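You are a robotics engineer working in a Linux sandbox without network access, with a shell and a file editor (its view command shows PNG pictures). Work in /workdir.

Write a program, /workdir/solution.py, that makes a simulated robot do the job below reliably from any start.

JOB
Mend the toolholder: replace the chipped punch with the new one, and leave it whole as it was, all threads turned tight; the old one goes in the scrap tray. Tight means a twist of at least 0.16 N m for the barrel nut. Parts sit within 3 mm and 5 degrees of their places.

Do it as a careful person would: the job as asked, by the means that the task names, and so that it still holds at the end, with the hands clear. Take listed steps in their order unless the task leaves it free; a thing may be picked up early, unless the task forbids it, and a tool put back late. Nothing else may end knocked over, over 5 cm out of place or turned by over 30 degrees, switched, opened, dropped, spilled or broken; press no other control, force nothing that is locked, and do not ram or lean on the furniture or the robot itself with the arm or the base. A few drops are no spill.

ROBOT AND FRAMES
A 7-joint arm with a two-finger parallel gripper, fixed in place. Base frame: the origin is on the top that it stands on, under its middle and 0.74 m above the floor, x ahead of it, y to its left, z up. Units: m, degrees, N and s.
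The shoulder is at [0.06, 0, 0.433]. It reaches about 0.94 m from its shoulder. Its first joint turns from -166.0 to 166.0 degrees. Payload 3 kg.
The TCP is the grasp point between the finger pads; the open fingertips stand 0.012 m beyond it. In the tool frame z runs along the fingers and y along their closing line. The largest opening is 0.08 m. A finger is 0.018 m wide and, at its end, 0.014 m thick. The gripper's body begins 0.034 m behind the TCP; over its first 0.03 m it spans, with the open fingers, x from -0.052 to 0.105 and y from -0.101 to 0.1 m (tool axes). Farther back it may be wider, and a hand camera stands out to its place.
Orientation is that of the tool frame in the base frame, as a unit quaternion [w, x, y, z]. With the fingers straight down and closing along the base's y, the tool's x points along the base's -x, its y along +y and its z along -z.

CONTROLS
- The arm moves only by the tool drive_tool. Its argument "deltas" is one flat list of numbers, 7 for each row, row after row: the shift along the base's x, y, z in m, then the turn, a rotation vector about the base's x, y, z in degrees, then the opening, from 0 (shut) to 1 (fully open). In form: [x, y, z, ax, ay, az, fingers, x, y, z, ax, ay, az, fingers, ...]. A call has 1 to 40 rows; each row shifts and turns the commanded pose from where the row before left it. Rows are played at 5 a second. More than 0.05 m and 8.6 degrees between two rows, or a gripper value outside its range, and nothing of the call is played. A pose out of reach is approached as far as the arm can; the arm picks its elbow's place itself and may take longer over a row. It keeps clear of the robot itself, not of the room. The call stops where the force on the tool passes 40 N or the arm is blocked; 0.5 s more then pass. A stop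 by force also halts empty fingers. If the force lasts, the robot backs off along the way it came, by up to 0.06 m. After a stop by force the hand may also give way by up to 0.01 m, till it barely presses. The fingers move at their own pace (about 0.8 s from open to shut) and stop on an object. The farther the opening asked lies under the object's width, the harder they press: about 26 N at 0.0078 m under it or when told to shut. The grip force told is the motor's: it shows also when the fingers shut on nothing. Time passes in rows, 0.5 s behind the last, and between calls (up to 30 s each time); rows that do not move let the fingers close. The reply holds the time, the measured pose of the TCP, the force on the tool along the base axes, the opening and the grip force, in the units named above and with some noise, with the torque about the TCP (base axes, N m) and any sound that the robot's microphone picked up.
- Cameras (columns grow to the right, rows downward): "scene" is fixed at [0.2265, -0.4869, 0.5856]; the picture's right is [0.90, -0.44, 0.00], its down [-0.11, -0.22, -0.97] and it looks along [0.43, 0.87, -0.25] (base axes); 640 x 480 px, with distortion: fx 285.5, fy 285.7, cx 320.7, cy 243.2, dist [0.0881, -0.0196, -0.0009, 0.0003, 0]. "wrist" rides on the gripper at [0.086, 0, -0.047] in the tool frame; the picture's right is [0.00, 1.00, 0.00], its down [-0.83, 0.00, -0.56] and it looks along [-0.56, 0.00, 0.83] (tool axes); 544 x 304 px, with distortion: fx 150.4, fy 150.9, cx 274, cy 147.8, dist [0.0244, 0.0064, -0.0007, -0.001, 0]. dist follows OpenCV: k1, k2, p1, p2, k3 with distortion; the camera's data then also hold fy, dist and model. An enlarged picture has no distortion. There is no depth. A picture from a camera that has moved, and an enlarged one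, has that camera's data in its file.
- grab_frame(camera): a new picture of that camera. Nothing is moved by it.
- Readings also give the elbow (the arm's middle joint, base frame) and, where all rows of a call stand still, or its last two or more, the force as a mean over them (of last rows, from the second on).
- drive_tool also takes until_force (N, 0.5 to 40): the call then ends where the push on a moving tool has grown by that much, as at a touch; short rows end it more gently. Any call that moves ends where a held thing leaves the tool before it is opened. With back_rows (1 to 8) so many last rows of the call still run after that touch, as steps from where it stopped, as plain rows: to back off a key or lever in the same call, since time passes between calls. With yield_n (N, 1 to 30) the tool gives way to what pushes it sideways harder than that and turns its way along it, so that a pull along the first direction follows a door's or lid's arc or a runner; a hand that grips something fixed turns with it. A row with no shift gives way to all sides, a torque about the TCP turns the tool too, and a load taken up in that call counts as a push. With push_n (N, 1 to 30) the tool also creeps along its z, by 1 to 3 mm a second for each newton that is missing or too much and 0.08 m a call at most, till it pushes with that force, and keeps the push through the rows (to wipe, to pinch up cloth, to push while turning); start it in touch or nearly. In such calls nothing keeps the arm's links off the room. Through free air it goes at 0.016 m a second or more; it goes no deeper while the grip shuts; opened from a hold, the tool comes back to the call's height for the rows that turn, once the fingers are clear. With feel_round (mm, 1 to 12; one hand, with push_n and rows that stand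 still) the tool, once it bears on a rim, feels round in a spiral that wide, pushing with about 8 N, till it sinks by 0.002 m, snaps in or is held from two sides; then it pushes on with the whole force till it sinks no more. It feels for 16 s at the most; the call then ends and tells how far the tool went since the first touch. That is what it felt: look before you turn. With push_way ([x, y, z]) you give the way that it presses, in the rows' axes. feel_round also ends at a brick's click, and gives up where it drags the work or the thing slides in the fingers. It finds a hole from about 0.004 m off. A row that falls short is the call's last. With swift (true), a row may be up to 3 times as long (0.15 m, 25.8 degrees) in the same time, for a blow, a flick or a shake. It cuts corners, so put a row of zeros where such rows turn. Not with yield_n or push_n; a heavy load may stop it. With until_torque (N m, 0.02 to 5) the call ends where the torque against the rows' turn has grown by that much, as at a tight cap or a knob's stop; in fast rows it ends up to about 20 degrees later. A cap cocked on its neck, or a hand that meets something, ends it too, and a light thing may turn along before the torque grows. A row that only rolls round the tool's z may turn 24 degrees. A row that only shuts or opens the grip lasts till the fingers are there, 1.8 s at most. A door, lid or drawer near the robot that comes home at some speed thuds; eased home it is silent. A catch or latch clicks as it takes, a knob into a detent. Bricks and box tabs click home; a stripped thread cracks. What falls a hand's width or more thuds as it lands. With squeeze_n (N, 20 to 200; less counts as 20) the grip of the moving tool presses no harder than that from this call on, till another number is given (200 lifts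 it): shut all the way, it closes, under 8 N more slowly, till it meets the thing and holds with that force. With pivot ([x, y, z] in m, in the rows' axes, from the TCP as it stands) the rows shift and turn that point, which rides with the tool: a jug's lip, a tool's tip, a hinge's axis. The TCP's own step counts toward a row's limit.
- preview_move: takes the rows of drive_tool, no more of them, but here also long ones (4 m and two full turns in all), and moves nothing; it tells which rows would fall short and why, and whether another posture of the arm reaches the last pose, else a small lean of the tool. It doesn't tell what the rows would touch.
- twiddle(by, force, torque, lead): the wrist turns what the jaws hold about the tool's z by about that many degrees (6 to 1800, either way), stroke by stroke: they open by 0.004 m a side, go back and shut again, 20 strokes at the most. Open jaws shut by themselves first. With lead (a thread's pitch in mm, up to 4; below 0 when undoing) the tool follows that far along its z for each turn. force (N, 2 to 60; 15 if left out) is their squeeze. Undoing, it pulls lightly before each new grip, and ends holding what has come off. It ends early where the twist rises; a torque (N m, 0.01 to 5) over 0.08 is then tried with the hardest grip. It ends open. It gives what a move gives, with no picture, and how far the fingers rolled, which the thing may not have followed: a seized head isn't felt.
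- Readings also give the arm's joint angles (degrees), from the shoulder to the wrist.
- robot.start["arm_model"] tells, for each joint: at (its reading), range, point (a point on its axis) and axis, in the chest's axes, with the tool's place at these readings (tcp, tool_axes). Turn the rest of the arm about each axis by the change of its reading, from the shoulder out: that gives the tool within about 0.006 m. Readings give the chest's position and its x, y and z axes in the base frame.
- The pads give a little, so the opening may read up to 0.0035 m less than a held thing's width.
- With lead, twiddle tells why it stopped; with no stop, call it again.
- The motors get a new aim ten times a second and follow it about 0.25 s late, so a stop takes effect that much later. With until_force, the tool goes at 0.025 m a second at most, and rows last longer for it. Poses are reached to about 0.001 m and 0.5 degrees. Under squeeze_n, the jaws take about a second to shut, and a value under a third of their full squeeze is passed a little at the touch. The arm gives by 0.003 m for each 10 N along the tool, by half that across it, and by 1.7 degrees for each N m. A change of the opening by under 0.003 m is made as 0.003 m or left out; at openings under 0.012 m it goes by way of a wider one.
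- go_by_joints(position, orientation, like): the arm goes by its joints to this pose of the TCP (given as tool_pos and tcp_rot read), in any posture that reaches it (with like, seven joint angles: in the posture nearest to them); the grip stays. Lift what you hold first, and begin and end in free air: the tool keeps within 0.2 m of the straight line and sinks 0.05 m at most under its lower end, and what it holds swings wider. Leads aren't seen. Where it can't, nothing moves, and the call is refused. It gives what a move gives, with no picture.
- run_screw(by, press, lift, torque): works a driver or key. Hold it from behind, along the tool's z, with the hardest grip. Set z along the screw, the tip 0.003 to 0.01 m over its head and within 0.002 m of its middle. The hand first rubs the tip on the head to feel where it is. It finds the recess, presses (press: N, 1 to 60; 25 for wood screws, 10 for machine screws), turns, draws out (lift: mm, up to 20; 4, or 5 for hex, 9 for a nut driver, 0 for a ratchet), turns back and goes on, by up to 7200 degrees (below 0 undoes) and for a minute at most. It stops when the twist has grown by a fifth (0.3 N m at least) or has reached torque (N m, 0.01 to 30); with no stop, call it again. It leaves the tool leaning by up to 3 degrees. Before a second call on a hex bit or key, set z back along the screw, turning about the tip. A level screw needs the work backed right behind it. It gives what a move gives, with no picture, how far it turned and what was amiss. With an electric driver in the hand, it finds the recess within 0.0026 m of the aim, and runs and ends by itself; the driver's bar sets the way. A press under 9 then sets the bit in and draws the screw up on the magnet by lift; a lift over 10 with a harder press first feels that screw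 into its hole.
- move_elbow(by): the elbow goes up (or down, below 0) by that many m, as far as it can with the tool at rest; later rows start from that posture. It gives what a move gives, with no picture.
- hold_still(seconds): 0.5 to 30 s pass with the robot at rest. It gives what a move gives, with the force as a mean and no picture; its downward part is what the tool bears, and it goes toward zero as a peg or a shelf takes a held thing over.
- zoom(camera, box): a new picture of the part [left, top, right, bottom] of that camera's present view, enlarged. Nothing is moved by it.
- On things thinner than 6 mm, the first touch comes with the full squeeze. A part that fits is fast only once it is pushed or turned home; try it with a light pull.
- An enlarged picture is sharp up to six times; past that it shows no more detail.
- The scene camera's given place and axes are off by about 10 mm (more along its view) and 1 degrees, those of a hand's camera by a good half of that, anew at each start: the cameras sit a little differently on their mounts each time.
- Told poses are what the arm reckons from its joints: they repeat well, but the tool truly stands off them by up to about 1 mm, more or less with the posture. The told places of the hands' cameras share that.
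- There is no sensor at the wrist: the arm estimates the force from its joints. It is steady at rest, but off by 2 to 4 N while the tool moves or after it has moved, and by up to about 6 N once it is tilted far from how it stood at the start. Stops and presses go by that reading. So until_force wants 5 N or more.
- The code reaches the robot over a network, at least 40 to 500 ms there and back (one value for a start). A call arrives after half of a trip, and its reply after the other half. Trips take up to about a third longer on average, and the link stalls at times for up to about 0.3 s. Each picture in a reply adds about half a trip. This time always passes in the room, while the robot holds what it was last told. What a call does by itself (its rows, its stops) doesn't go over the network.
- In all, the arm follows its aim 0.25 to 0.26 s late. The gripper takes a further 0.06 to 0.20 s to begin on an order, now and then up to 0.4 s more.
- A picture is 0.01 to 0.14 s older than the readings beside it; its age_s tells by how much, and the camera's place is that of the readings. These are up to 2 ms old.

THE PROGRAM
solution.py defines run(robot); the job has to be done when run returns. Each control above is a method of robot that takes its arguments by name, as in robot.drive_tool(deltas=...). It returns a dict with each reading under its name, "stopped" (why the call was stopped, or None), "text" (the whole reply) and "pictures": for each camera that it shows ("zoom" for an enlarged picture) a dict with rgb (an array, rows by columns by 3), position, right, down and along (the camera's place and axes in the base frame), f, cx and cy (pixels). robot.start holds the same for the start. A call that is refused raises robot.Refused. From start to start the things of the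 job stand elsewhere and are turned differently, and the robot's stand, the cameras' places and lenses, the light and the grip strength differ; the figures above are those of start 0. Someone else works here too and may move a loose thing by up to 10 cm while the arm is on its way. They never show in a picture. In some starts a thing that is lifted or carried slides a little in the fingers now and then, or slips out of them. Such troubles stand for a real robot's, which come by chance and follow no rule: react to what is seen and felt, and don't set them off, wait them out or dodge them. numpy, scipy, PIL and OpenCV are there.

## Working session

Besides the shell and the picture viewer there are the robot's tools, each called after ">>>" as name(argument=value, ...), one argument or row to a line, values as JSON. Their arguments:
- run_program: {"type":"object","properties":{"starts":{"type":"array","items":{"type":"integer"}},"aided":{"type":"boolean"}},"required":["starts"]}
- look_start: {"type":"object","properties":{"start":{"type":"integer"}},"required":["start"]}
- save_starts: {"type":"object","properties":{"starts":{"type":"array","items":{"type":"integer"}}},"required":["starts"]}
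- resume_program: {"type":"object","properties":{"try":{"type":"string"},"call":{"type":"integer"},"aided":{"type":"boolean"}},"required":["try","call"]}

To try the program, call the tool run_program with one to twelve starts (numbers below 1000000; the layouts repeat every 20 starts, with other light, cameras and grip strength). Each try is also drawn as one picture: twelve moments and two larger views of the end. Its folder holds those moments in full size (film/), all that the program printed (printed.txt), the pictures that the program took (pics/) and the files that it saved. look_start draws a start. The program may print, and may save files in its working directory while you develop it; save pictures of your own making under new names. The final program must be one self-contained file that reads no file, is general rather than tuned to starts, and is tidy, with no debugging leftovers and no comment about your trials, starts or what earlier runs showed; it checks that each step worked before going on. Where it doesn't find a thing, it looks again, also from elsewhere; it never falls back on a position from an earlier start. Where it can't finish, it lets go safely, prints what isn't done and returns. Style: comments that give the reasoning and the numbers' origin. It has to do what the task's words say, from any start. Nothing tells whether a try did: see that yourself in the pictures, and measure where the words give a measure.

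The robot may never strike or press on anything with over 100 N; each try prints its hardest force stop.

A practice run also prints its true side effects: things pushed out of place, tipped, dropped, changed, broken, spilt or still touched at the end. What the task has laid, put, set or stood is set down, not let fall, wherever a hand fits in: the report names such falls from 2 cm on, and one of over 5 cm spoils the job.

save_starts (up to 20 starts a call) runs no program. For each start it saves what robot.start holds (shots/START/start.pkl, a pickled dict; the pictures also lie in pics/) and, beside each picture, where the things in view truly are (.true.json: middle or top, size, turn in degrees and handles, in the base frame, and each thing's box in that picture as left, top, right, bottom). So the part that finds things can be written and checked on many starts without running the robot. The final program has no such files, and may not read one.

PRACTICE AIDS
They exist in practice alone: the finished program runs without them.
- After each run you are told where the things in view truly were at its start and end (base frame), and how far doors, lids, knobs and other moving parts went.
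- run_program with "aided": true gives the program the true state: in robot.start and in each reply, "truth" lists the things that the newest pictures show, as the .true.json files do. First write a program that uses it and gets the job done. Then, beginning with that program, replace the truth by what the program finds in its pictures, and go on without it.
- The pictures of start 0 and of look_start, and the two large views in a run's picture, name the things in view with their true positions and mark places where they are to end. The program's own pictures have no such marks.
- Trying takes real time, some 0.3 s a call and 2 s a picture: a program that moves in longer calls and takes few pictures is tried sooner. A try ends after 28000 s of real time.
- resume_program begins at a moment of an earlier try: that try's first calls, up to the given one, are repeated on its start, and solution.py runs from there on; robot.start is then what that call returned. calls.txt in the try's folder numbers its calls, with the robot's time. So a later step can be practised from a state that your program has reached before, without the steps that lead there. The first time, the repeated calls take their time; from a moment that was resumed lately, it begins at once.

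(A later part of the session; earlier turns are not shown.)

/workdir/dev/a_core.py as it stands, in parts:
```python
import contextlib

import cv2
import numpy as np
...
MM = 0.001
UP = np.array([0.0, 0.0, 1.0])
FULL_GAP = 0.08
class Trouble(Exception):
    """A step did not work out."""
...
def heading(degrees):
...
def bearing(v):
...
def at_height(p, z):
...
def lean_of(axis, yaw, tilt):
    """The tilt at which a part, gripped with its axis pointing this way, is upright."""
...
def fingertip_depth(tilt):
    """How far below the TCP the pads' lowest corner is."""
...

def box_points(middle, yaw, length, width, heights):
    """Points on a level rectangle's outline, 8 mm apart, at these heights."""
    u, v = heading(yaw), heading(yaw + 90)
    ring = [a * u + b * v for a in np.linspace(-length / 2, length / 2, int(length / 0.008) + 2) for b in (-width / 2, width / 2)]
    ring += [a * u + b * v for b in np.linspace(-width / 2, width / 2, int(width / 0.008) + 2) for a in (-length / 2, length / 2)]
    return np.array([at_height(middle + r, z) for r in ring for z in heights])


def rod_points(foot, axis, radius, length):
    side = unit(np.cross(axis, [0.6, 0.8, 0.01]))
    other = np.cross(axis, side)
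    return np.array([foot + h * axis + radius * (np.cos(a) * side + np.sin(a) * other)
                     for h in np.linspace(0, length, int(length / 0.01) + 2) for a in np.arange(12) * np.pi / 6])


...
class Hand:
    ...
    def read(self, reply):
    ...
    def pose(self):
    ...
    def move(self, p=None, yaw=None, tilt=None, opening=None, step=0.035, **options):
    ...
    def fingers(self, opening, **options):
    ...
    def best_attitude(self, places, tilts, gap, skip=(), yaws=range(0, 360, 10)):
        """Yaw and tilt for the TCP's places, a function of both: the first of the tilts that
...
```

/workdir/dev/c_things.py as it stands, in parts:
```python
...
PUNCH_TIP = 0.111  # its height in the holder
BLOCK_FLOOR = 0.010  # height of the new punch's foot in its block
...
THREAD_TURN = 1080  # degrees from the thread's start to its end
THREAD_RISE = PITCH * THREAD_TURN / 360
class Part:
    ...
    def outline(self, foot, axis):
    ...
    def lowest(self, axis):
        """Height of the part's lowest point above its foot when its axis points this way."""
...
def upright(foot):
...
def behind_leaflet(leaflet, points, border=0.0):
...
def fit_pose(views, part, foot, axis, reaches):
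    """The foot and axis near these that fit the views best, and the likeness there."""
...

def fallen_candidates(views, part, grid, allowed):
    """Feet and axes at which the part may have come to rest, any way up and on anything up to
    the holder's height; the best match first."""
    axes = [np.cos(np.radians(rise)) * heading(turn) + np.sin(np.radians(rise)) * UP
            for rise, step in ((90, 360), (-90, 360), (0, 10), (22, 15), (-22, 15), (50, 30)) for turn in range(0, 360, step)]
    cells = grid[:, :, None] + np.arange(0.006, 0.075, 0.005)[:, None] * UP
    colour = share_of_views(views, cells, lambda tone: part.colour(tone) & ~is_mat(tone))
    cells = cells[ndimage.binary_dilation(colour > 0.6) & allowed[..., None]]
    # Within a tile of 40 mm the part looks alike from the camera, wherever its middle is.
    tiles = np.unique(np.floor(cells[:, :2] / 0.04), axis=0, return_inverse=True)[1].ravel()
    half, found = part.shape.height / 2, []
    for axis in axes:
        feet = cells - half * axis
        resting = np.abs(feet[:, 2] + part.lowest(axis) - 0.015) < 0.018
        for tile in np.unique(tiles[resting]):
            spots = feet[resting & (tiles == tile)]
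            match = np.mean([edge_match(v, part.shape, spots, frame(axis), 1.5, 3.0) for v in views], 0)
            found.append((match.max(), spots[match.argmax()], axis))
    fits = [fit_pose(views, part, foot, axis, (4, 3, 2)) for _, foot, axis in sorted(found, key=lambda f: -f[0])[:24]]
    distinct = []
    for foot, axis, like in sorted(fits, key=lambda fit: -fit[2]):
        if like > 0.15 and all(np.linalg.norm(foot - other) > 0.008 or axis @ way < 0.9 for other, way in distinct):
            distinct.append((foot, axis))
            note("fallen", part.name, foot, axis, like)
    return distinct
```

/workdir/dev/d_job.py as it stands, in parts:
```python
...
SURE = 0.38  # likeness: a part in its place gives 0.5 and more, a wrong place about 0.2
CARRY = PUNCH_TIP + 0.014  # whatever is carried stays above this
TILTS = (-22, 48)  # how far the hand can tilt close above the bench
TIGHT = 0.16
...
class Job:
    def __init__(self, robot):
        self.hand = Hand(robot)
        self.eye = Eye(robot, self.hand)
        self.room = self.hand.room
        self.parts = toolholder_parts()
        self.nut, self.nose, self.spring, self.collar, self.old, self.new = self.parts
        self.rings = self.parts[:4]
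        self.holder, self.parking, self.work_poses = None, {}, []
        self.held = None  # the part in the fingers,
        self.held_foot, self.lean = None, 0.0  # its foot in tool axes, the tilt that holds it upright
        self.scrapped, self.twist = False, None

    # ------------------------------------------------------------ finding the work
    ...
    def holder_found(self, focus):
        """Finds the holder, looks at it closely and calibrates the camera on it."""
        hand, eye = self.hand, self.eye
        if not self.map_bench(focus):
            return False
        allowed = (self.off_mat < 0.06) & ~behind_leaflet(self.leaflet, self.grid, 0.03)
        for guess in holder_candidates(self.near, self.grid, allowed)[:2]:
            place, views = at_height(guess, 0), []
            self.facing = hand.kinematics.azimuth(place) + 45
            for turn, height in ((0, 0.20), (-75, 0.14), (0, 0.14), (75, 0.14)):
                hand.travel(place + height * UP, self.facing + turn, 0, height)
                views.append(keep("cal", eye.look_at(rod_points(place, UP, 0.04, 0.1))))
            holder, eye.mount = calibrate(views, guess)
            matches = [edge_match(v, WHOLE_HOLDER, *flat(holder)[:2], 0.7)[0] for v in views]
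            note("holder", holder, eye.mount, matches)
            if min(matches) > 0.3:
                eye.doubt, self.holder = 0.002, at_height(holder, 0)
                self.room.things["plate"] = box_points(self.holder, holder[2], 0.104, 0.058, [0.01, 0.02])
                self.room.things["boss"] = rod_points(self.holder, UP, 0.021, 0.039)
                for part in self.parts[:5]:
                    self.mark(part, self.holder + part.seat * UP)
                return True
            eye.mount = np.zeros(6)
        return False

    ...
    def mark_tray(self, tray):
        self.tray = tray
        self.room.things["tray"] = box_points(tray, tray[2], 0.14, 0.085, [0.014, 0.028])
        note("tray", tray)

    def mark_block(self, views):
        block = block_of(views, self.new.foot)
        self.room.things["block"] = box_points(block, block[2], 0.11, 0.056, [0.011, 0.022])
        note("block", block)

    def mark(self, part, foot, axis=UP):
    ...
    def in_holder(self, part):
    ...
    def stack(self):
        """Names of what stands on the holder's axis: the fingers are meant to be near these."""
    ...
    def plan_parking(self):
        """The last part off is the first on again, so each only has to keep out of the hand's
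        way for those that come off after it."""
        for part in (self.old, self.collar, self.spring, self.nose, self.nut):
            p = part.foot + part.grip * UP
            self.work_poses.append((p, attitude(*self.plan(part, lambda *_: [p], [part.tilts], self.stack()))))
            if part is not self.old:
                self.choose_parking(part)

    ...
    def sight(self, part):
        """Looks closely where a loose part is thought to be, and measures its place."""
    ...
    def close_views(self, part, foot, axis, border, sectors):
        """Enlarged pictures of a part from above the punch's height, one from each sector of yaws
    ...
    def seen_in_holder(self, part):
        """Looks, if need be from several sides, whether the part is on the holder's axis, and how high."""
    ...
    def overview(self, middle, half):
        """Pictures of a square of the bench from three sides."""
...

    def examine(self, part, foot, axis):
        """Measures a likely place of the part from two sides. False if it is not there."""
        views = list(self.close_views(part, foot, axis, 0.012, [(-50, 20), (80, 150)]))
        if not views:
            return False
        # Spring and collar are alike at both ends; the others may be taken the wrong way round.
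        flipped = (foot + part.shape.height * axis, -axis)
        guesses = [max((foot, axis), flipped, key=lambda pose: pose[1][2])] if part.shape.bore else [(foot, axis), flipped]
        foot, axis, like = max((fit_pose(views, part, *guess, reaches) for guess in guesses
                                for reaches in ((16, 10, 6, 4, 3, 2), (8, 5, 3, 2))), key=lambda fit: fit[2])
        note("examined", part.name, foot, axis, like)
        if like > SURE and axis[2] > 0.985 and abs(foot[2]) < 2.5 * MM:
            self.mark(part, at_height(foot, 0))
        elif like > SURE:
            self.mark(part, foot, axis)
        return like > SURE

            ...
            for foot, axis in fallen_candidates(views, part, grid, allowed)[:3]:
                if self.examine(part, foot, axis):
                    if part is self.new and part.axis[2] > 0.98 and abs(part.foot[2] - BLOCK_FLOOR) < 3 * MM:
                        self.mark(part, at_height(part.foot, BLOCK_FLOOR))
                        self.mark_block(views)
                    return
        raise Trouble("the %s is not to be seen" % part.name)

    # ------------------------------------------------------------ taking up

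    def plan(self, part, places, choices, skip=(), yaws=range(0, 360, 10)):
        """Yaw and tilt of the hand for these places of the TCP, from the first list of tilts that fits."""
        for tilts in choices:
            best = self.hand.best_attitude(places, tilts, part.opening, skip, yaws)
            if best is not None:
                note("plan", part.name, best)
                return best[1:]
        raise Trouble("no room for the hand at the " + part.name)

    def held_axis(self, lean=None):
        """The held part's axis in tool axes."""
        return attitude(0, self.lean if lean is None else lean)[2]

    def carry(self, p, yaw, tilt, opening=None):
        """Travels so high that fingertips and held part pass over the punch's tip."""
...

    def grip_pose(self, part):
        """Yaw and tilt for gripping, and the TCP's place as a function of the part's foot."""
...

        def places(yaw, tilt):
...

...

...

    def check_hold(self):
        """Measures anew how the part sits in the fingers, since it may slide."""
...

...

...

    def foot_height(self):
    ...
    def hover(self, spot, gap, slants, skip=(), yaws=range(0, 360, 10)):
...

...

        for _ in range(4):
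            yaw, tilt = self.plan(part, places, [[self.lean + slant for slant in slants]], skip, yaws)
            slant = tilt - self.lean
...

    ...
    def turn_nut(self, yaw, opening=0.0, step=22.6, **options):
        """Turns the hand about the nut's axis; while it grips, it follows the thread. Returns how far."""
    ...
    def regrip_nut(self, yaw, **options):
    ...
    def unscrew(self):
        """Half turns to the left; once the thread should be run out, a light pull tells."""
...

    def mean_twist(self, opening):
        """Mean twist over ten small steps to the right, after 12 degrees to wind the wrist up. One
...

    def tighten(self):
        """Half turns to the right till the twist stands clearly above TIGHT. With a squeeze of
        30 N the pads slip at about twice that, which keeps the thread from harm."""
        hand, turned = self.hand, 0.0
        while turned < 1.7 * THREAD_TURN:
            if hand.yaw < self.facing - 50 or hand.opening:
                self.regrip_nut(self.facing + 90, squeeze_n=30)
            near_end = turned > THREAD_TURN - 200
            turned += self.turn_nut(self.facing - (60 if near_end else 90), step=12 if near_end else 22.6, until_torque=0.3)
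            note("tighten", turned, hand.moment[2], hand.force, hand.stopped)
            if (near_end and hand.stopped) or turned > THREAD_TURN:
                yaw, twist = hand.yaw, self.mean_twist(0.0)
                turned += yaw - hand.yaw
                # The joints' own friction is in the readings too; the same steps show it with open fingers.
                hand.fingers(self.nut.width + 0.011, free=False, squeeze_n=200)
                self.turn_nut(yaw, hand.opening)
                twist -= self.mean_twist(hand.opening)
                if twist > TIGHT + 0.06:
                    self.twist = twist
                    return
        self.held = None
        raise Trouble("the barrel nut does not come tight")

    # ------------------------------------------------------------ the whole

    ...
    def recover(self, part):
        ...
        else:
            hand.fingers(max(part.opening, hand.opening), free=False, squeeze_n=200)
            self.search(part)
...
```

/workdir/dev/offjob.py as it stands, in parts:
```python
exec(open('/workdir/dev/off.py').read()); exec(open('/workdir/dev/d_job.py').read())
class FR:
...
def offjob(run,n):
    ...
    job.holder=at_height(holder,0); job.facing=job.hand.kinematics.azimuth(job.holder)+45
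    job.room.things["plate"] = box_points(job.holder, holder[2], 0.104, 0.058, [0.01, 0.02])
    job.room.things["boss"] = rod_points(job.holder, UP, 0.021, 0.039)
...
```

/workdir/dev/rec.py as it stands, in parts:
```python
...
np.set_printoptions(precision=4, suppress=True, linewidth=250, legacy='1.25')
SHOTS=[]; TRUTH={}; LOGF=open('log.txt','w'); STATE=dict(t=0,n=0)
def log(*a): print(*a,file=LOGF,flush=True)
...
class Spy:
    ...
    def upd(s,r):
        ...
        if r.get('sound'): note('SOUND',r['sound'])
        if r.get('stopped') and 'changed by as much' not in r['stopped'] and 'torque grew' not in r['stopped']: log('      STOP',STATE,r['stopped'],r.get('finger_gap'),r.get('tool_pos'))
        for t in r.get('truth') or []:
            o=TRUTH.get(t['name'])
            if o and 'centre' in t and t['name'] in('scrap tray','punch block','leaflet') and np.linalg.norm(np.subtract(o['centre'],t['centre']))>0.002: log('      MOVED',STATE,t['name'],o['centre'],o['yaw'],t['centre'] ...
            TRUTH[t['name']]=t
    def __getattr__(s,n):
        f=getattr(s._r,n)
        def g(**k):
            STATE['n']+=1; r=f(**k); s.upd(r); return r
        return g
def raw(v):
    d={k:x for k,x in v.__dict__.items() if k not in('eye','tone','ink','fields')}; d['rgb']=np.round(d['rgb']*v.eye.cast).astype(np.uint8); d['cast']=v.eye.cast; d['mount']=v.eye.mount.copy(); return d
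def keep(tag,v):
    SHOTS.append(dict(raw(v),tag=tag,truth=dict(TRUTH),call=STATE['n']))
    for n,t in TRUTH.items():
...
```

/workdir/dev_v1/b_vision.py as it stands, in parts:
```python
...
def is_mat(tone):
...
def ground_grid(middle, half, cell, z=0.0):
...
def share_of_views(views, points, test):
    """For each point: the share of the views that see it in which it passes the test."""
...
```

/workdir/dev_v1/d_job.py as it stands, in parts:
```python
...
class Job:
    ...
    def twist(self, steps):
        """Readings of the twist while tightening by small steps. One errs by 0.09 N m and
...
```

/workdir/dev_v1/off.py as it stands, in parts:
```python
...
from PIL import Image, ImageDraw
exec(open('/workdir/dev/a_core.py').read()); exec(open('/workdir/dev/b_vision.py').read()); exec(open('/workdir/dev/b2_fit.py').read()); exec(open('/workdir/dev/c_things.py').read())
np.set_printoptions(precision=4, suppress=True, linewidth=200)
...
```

View /tmp/a.png

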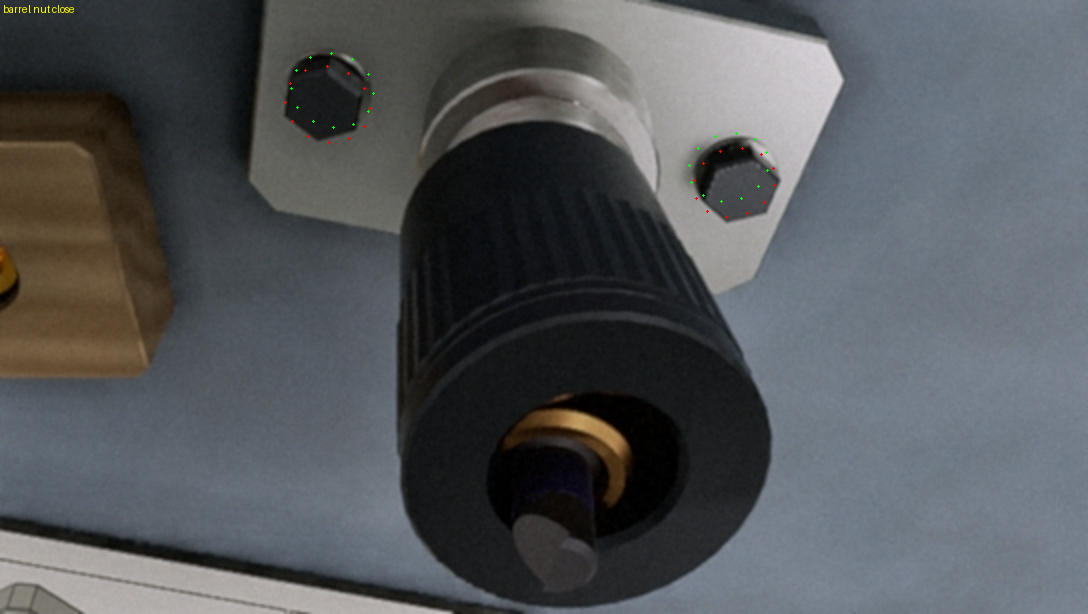

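```bash
cd /workdir && cat > /tmp/ed.py <<'E'
class Ed:
    def __init__(s,p): s.p='/workdir/dev/'+p; s.s=open(s.p).read()
    def sub(s,a,b):
        assert s.s.count(a)==1,(s.s.count(a),a); s.s=s.s.replace(a,b); return s
    def between(s,a,b,new):
        assert s.s.count(a)==1,(s.s.count(a),a); i=s.s.index(a); j=s.s.index(b,i); s.s=s.s[:i]+new+s.s[j:]; return s
    def save(s): open(s.p,'w').write(s.s)
E
python3 - <<'E'
exec(open('/tmp/ed.py').read())
e=Ed('a_core.py')
e.between('def box_points(','def rod_points(','''def box_points(place, length, width, heights, hollow=False):
    """Points 8 mm apart on level rectangles at (x, y, yaw), or only on their outlines."""
    along, across = np.meshgrid(*(np.linspace(-size / 2, size / 2, int(size / 0.008) + 2) for size in (length, width)))
    keep = (np.abs(along) == length / 2) | (np.abs(across) == width / 2) | (not hollow)
    level = at_height(place, 0) + np.outer(along[keep], heading(place[2])) + np.outer(across[keep], heading(place[2] + 90))
    return np.vstack([level + z * UP for z in heights])


''')
e.sub('import contextlib\n','import contextlib\nimport itertools\n')
e.save()
e=Ed('d_job.py')
e.sub('''box_points(self.holder, holder[2], 0.104, 0.058, [0.01, 0.02])
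''','''np.vstack([box_points(holder, 0.104, 0.058, [0.009])] + [
                    rod_points(self.holder + side * 0.038 * heading(holder[2]) + 0.016 * UP, UP, 0.007, 0) for side in (-1, 1)])
''')
e.sub('box_points(tray, tray[2], 0.14, 0.085, [0.014, 0.028])','box_points(tray, 0.14, 0.085, [0.008, 0.018, 0.028], hollow=True)')
e.sub('box_points(block, block[2], 0.11, 0.056, [0.011, 0.022])','np.vstack([box_points(block, 0.11, 0.056, [0.01], hollow=True), box_points(block, 0.11, 0.056, [0.02])])')
e.between('    def mean_twist(','    # ------------------------------------------------------------ the whole','''    def tighten(self):
        """Half turns to the right till the twist stands clearly above TIGHT. With a squeeze of
        30 N the pads slip at about twice that, which keeps the thread from harm."""
        hand, turned = self.hand, 0.0
        while turned < 1.7 * THREAD_TURN:
            if hand.yaw < self.facing - 50 or hand.opening:
                self.regrip_nut(self.facing + 90, squeeze_n=30)
            near_end = turned > THREAD_TURN - 200
            turned += self.turn_nut(self.facing - (70 if near_end else 90), step=12 if near_end else 22.6, until_torque=0.3)
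            note("tighten", turned, hand.moment[2], hand.force, hand.stopped)
            if near_end and (hand.stopped or turned > THREAD_TURN):
                # After a stop the wrist takes about 12 degrees to wind up again. The reading errs
                # by 0.1 N m, but steadily at rest, so its drop as the fingers open is the twist.
                turned += self.turn_nut(hand.yaw - 36, step=3)
                loaded = hand.moment[2]
                hand.fingers(self.nut.width + 0.011, free=False, squeeze_n=200)
                note("twist", loaded, hand.moment[2], loaded - hand.moment[2])
                if loaded - hand.moment[2] > TIGHT + 0.06:
                    self.twist = loaded - hand.moment[2]
                    return
        self.held = None
        raise Trouble("the barrel nut does not come tight")

''')
e.between('    def examine(self','    # ------------------------------------------------------------ taking up','''    def plausible(self, part, foot, axis):
        """Whether the part can be there: not sunk into bench or holder, nor where its picture on
        the leaflet might be taken for it."""
        middle, low = foot + part.shape.height / 2 * axis, foot[2] + part.lowest(axis)
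        floor = part.seat if np.hypot(*(middle - self.holder)[:2]) < 0.015 else 0.0
        return low > floor - 0.005 and not behind_leaflet(self.leaflet, middle, 0.8 * middle[2])

    def examine(self, part, foot, axis):
        """Measures a likely place of the part from two sides. Returns (foot, axis, likeness)."""
        views = list(itertools.islice(self.close_views(part, foot, axis, 0.012, [(-50, 20), (80, 150), (20, 80), (150, 190)]), 2))
        # Spring and collar are alike at both ends; the others may be taken the wrong way round.
        ends = [(foot, axis), (foot + part.shape.height * axis, -axis)]
        guesses = [max(ends, key=lambda pose: pose[1][2])] if part.shape.bore else ends
        guesses += [(at_height(foot, -part.lowest(axis)), axis) for foot, axis in guesses if foot[2] + part.lowest(axis) < 0.008]
        fits = [fit_pose(views, part, *guess, reaches) for guess in guesses for reaches in ((16, 10, 6, 4, 3, 2), (8, 5, 3, 2)) if views]
        fit = max((fit for fit in fits if self.plausible(part, *fit[:2])), key=lambda fit: fit[2], default=(foot, axis, 0.0))
        note("examined", part.name, *fit)
        return fit

    def mark_found(self, part, foot, axis, views):
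        """Notes a measured pose; one that is nearly that of resting on the mat or in the block is taken for it."""
        if part is self.new and axis[2] > 0.98 and abs(foot[2] - BLOCK_FLOOR) < 3 * MM:
            self.mark(part, at_height(foot, BLOCK_FLOOR))
            self.mark_block(views)
        elif foot[2] + part.lowest(axis) < 2.5 * MM:
            axis = UP if axis[2] > 0.99 else axis
            self.mark(part, at_height(foot, -part.lowest(axis)), axis)
        else:
            self.mark(part, foot, axis)

    def search(self, part):
        """Finds a part that fell or was moved: in the holder, near its last place, or anywhere."""
        self.room.things.pop(part.name, None)
        if np.hypot(*(part.foot - self.holder)[:2]) < 0.05 and self.seen_in_holder(part):
            return
        for middle, half in ((part.foot, 0.11), (part.foot, 0.2), (self.holder, 0.28)):
            views = self.overview(middle, half)
            grid = ground_grid(middle, 1.2 * half, 0.003)
            allowed = ~behind_leaflet(self.leaflet, grid)
            for other in self.parts:
                if other is not part and not self.in_holder(other):
                    allowed &= np.linalg.norm(grid - at_height(other.foot + other.shape.height / 2 * other.axis, 0), axis=2) > 0.012
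            note("SEARCH", part.name, middle, half)
            candidates = fallen_candidates(views, part, grid[allowed], self.holder)
            fits = []
            for foot, axis in [pose for pose in candidates if self.plausible(part, *pose)][:4]:
                fits.append(self.examine(part, foot, axis))
                if fits[-1][2] > SURE + 0.15:
                    break
            foot, axis, like = max(fits, key=lambda fit: fit[2], default=(None, None, 0.0))
            if like > SURE:
                return self.mark_found(part, foot, axis, views)
        raise Trouble("the %s is not to be seen" % part.name)

''')
e.between('    def grip_pose(self','    def check_hold(','''    def grip_options(self, part):
        """Ways to grip the part as it lies, the best first: opening, distance from its foot,
        tilts and yaws. The pads close level, so across the axis of a part that lies."""
        any_yaw, openings = range(0, 360, 10), (part.opening, part.width + 0.008)
        along, across = ([bearing(part.axis) + turn + end + skew for end in (0, 180) for skew in (0, -10, 10, -20, 20)] for turn in (0, 90))
        if self.in_holder(part) and part.axis[2] > 0.9:
            # What hangs askew on the holder is squared by the pads.
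            return itertools.product([part.opening + part.grip * np.hypot(*part.axis[:2])], [part.grip], [part.tilts],
                                     [across] * bool(part.axis[2] < 0.998) + [any_yaw])
        if part.axis[2] > 0.95:
            return itertools.product(openings, [part.grip], [part.tilts, [20, 0, -15]], [any_yaw])
        grips = [part.shape.height - part.grip if part.axis[2] < -0.7 else part.grip]
        grips += [0.035, 0.02] if part not in self.rings else [part.shape.height / 2] * (part is not self.nose)
        return itertools.product(openings, grips, [TILTS[::-1], [35, -12], [20, 0]], [any_yaw if part.axis[2] < -0.95 else along])

    def grip(self, part):
        """Goes down round the part and shuts the fingers on it."""
        hand, on_holder = self.hand, self.in_holder(part)
        options, top = self.grip_options(part), max(part.outline(part.foot, part.axis)[:, 2].max(), PUNCH_TIP * on_holder)
        if on_holder and part.axis[2] > 0.9:
            self.mark(part, at_height(self.holder, part.foot[2]))

        def place(tilt):
            p = part.foot + along * part.axis
            return at_height(p, max(p[2], part.foot[2] + part.lowest(part.axis) + fingertip_depth(tilt) + 1.5 * MM))

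        def places(yaw, tilt):
            # A fallen part is taken with a tilt that lets the hand turn it towards upright.
            helps = abs(lean_of(part.axis, yaw, tilt)) < abs(lean_of(part.axis, yaw, 0)) + 1
            return [place(tilt)] if helps or part.axis[2] > 0.95 else []

        for self.opening, along, tilts, yaws in options:
            best = hand.best_attitude(places, tilts, self.opening, self.stack() if on_holder else [part.name], yaws)
            if best is not None:
                break
        else:
            raise Trouble("no room for the hand at the " + part.name)
        _, yaw, tilt = best
        note("plan grip", part.name, best, self.opening, along)
        self.carry(at_height(place(tilt), top + 0.032), yaw, tilt, self.opening)
        if not on_holder:
            self.sight(part)
        hand.move(at_height(place(tilt), top + 0.018))
        if not hand.move(place(tilt), step=0.005, until_force=10) and hand.p[2] > place(tilt)[2] + 2 * MM:
            note("blocked", hand.stopped, hand.stopped[40:], hand.p - place(tilt), hand.force)
            raise Trouble("the fingers do not get round the " + part.name)
        hand.fingers(0.0, free=False)
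        note("gripped", part.name, hand.gap, hand.reply["grip_force"], (hand.p - place(tilt)) * 1000)
        if np.min(np.abs(hand.gap + MM - part.widths)) > 3 * MM:
            raise Trouble("the %s is not between the fingers" % part.name)
        # The pads square the part to their closing line.
        self.held, self.lean = part, lean_of(part.axis, yaw, tilt)
        self.held_foot = (part.foot + along * part.axis - hand.p) @ hand.R - along * self.held_axis()
        self.room.things.pop(part.name, None)

    def fetch(self, part):
        """Grips a part and draws it straight up, off the holder or off its place."""
        hand, on_holder = self.hand, self.in_holder(part)
        self.grip(part)
        if on_holder and part is self.nut and part.foot[2] < part.seat + THREAD_RISE + 2.5 * MM:
            self.unscrew()
        rise = CARRY - self.foot_height() if on_holder and part in self.rings else 0.03
        if not hand.move(hand.goal + rise * UP, step=0.01, free=False):
            self.held = None
            raise Trouble("the %s does not come free" % part.name)
        self.check_hold()

''')
e.sub('hand.fingers(max(part.opening, hand.opening), free=False, squeeze_n=200)','hand.fingers(max(self.opening, hand.opening), free=False, squeeze_n=200)')
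e.sub("""        self.scrapped, self.twist = False, None
""","""        self.opening = FULL_GAP  # of the fingers before they last shut
        self.scrapped, self.twist = False, None
""")
e.between('    def plan(self','    def held_axis(','''    def plan(self, part, places, tilts, skip=(), yaws=range(0, 360, 10)):
        """Yaw and tilt of the hand for handling the part at these places of the TCP."""
        best = self.hand.best_attitude(places, tilts, part.opening, skip, yaws)
        if best is None:
            raise Trouble("no room for the hand at the " + part.name)
        note("plan", part.name, best)
        return best[1:]

''')
e.sub('lambda *_: [p], [part.tilts], self.stack()','lambda *_: [p], part.tilts, self.stack()')
e.sub('[[self.lean + slant for slant in slants]]','[self.lean + slant for slant in slants]')
e.save()
e=Ed('c_things.py')
e.between('def fallen_candidates(','    # Within a tile','''def fallen_candidates(views, part, ground, holder):
    """Feet and axes at which the part may have come to rest over these points of the ground: any
    way up on anything up to 33 mm high, or hanging on the holder. The best match comes first."""
    axes = [np.cos(np.radians(rise)) * heading(turn) + np.sin(np.radians(rise)) * UP
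            for rise, step in ((90, 360), (-90, 360), (0, 10), (22, 15), (-22, 15), (50, 30), (75, 60)) for turn in range(0, 360, step)]
    cells = (ground[:, None] + np.arange(0.006, 0.115, 0.005)[:, None] * UP).reshape(-1, 3)
    cells = cells[(cells[:, 2] < 0.075) | (np.hypot(*(cells - holder)[:, :2].T) < 0.015)]
    # The middle of a ring is hollow, so the colour is sought round it too.
    around = [0 * UP] + [0.4 * part.width * heading(turn) for turn in (0, 120, 240)]
    cells = cells[np.max([share_of_views(views, cells + shift, lambda tone: part.colour(tone) & ~is_mat(tone)) for shift in around], 0) > 0.6]
    hanging = np.hypot(*(cells - holder)[:, :2].T) < 0.015
''')
e.sub('''        resting = np.abs(feet[:, 2] + part.lowest(axis) - 0.015) < 0.018
''','''        resting = np.where(hanging, (feet[:, 2] > part.seat - 0.004) & (axis[2] > 0.7), np.abs(feet[:, 2] + part.lowest(axis) - 0.015) < 0.018)
''')
e.save()
e=Ed('offjob.py')
e.sub('box_points(job.holder, holder[2], 0.104, 0.058, [0.01, 0.02])','np.vstack([box_points(holder, 0.104, 0.058, [0.009])] + [rod_points(job.holder + side * 0.038 * heading(holder[2]) + 0.016 * UP, UP, 0.007, 0) for side in (-1, 1)])')
e.save()
e=Ed('rec.py')
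e.sub('''            STATE['n']+=1; r=f(**k); s.upd(r); return r
''','''            STATE['n']+=1
            if DROP and n=='drive_tool':
                r=s.drop(f,k)
                if r: return r
            r=f(**k); s.upd(r); return r
''')
e.sub('''    def __getattr__(s,n):''','''    def drop(s,f,k):
        job=JOBS[0]; rows=np.reshape(k['deltas'],(-1,7)).copy(); h=job.hand
        if 'rng' not in STATE: STATE['rng']=np.random.default_rng(int(s.start['pictures']['wrist']['rgb'].sum())+SEED); STATE['drops']=0
        rng=STATE['rng']
        if not job.held or len(k)>1 or len(rows)<4 or rows[:,6].max()>0 or np.abs(rows[:,:3]).sum()<0.025 or STATE['drops']>=MAXDROP: return
        if rng.random()>DROP*(1 if job.held in job.rings else 2): return
        STATE['drops']+=1
        cut=int(rng.integers(2,min(len(rows),32))); rows=rows[:cut+1]; end=h.p+rows[:,:3].sum(0)
        if end[2]>0.13 and np.hypot(*(end-job.holder)[:2])>0.04 and rng.random()<TUMBLE:
            R=h.R
            for r in rows: R=Rotation.from_rotvec(r[3:6],degrees=True).as_matrix()@R
            side=1 if R[2,0]>0.3 else rng.choice([-1,1]); extra=np.zeros((int(rng.integers(3,7)),7)); extra[:,3:6]=-side*7*R[:,1]*np.sign(np.cross(R[:,1],R[:,0])[2] or 1)
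            rows=np.vstack([rows,extra])
        rows[-1,6]=(h.gap+0.014)/0.08
        r=f(deltas=[float(v) for v in rows.ravel()]); STATE['n']+=1
        r=dict(f(deltas=[0.0]*7)); r['stopped']='FORCED: the held thing left the tool'; s.upd(r); return r
    def __getattr__(s,n):''')
e.sub("SHOTS=[];","DROP=0; MAXDROP=6; TUMBLE=0.5; SEED=0\nSHOTS=[];")
e.sub("log('      STOP',STATE,","log('      STOP',STATE['n'],")
e.sub("log('      MOVED',STATE,","log('      MOVED',STATE['n'],")
e.save()
E
cat > build.sh <<'E'
cd /workdir; cat dev/a_core.py dev/b_vision.py dev/b2_fit.py dev/c_things.py dev/d_job.py dev/rec.py > solution.py; [ -n "$1" ] && echo "$1" >> solution.py; python3 -m pyflakes solution.py 2>/dev/null | head; python3 -c "import ast;ast.parse(open('solution.py').read())"
E
sh build.sh
cat > /tmp/srch.py <<'E'
exec(open('/workdir/dev/offjob.py').read())
import sys
def note(*a): pass
run=sys.argv[1]; n=int(run.split('start')[1]); job,eye,V=offjob(run,n)
P={p.name:p for p in job.parts}
ov=[v for v in V if v.tag=='overview'][:3]; part=P[sys.argv[2]]
t=time.time(); mid=np.array(eval(sys.argv[3])); grid=ground_grid(mid,0.132,0.003)
def note(*a): print(*a)
c=fallen_candidates(ov,part,grid[~behind_leaflet(job.leaflet,grid)],job.holder); print([job.plausible(part,*x) for x in c],time.time()-t)
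E
python3 /tmp/srch.py 025_start26 "barrel nut" "[.29,.55,0]"; python3 /tmp/srch.py 025_start14 "chipped punch" "[.347,.635,0]"
```

```text
fallen barrel nut [0.2886 0.5539 0.0449] [ 0.0572 -0.1542  0.9864] 0.7497546366845781
fallen barrel nut [0.2783 0.5486 0.0446] [ 0.2397 -0.0542  0.9693] 0.48137710882501805
fallen barrel nut [0.3008 0.5477 0.0464] [-0.1916 -0.028   0.9811] 0.44875940062073355
fallen barrel nut [0.2966 0.5371 0.047 ] [-0.1056  0.1837  0.9773] 0.42424706918687
fallen barrel nut [0.2859 0.5373 0.0468] [0.1228 0.1735 0.9771] 0.42019768256289963
fallen barrel nut [0.2774 0.5721 0.0549] [ 0.2729 -0.5102  0.8156] 0.4010029142324765
fallen barrel nut [0.3066 0.6539 0.0393] [ 0.7909 -0.4888 -0.3682] 0.32789162926124027
fallen barrel nut [0.1509 0.6409 0.0312] [0.8893 0.3074 0.3385] 0.3066805733109685
fallen barrel nut [0.3021 0.6634 0.0234] [ 0.8483 -0.5276 -0.0453] 0.2944909751931048
fallen barrel nut [0.3489 0.6336 0.0221] [-0.8409  0.5403  0.0329] 0.2911188246037803
fallen barrel nut [0.3226 0.6366 0.0138] [0.3179 0.5548 0.7689] 0.28952551712064284
fallen barrel nut [0.1982 0.6836 0.0296] [-0.4796 -0.7864  0.3893] 0.2828719362085985
fallen barrel nut [0.1715 0.6382 0.0522] [ 0.4582  0.7951 -0.3973] 0.27750673170579093
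fallen barrel nut [0.19   0.6259 0.0671] [ 0.2372  0.8825 -0.4061] 0.2761006900588272
fallen barrel nut [0.2109 0.6665 0.0511] [-0.8885 -0.2993 -0.3479] 0.23399000445445364
fallen barrel nut [0.169  0.6848 0.0677] [ 0.6224 -0.6761 -0.3943] 0.20636003347741558
fallen barrel nut [0.1908 0.6799 0.0273] [ 0.3042 -0.5488  0.7786] 0.16633595526814274
[True, True, True, True, True, True, True, False, True, True, True, False, False, False, False, False, False] 50.491750717163086
fallen chipped punch [0.353  0.6178 0.0054] [-0.5622 -0.317   0.7639] 0.4581336565259179
fallen chipped punch [0.2905 0.7231 0.0096] [-0.2445 -0.9007  0.3591] 0.451631262434576
fallen chipped punch [0.4797 0.6753 0.0272] [-0.65   -0.67    0.3586] 0.4472091425331944
fallen chipped punch [0.3505 0.6055 0.0289] [-0.9117  0.2453 -0.3295] 0.43520377089851064
fallen chipped punch [0.2912 0.7097 0.0189] [-0.2015 -0.9145  0.3508] 0.4295966979164696
fallen chipped punch [0.4681 0.6636 0.0281] [-0.6573 -0.6633  0.3577] 0.42005144008241785
fallen chipped punch [0.2831 0.6227 0.0062] [ 0.8954 -0.2414  0.3742] 0.4182423348375472
fallen chipped punch [0.2873 0.6197 0.011 ] [ 0.5717 -0.3022  0.7628] 0.4171147031562492
fallen chipped punch [0.2698 0.6585 0.029 ] [ 0.2788  0.8996 -0.3362] 0.416922693849025
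fallen chipped punch [0.4588 0.6539 0.0288] [-0.6555 -0.6572  0.3721] 0.4112043724836965
fallen chipped punch [0.3551 0.6184 0.0049] [-0.8783 -0.2525  0.406 ] 0.40301759608325033
fallen chipped punch [0.2737 0.6407 0.0445] [ 0.2884  0.9068 -0.3076] 0.3892858272539983
fallen chipped punch [0.2895 0.6212 0.0166] [ 0.8901 -0.2619  0.373 ] 0.3887889955248533
fallen chipped punch [0.2655 0.5698 0.012 ] [-0.0065 -0.6687  0.7435] 0.3852542602093973
fallen chipped punch [0.2593 0.6558 0.013 ] [0.6333 0.007  0.7739] 0.37407951144167556
fallen chipped punch [0.4619 0.6655 0.0058] [-0.6698 -0.6325  0.389 ] 0.3677585125319874
fallen chipped punch [0.4241 0.6224 0.049 ] [ 0.6468  0.6648 -0.3738] 0.3627802570631971
fallen chipped punch [0.2988 0.6213 0.0121] [ 0.5451 -0.3391  0.7667] 0.3329169672284618
fallen chipped punch [0.2676 0.683  0.0072] [ 0.6386 -0.0079  0.7695] 0.3258348403128159
fallen chipped punch [0.2583 0.6922 0.0166] [ 0.5534 -0.3119  0.7723] 0.1799118333974239
[True, True, True, True, True, True, True, True, True, True, True, True, True, True, True, True, True, True, True, True] 38.176419258117676
```

```bash
cd /workdir; cat build.sh; wc -l dev/*.py solution.py; ls; ls /tmp/*.py
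```

```text
cd /workdir; cat dev/a_core.py dev/b_vision.py dev/b2_fit.py dev/c_things.py dev/d_job.py dev/rec.py > solution.py; [ -n "$1" ] && echo "$1" >> solution.py; python3 -m pyflakes solution.py 2>/dev/null | head; python3 -c "import ast;ast.parse(open('solution.py').read())"
   337 dev/a_core.py
   145 dev/b2_fit.py
   187 dev/b_vision.py
   203 dev/c_things.py
   644 dev/d_job.py
    16 dev/e1.py
    13 dev/e10.py
    21 dev/e2.py
    32 dev/e3.py
    65 dev/e4.py
    21 dev/e5.py
    71 dev/e6.py
    20 dev/e7.py
    14 dev/e8.py
    21 dev/e9.py
    29 dev/kin.py
    47 dev/lib0.py
    39 dev/off.py
    23 dev/offjob.py
    65 dev/rec.py
  1581 solution.py
  3594 total
build.sh
dev
dev_v1
mont.py
pics
runs
shots
solution.py
start0
/tmp/abs.py
/tmp/bolt.py
/tmp/d1.py
/tmp/ed.py
/tmp/held.py
/tmp/m1.py
/tmp/m2.py
/tmp/plan.py
/tmp/q.py
/tmp/res.py
/tmp/s1.py
/tmp/srch.py
/tmp/t.py
/tmp/t1.py
/tmp/t2.py
/tmp/t3.py
/tmp/t4.py
/tmp/t5.py
/tmp/t6.py
/tmp/t7.py
/tmp/t8.py
/tmp/v1.py
/tmp/v2.py
/tmp/v3.py
/tmp/v4.py
/tmp/v5.py
/tmp/v6.py
```

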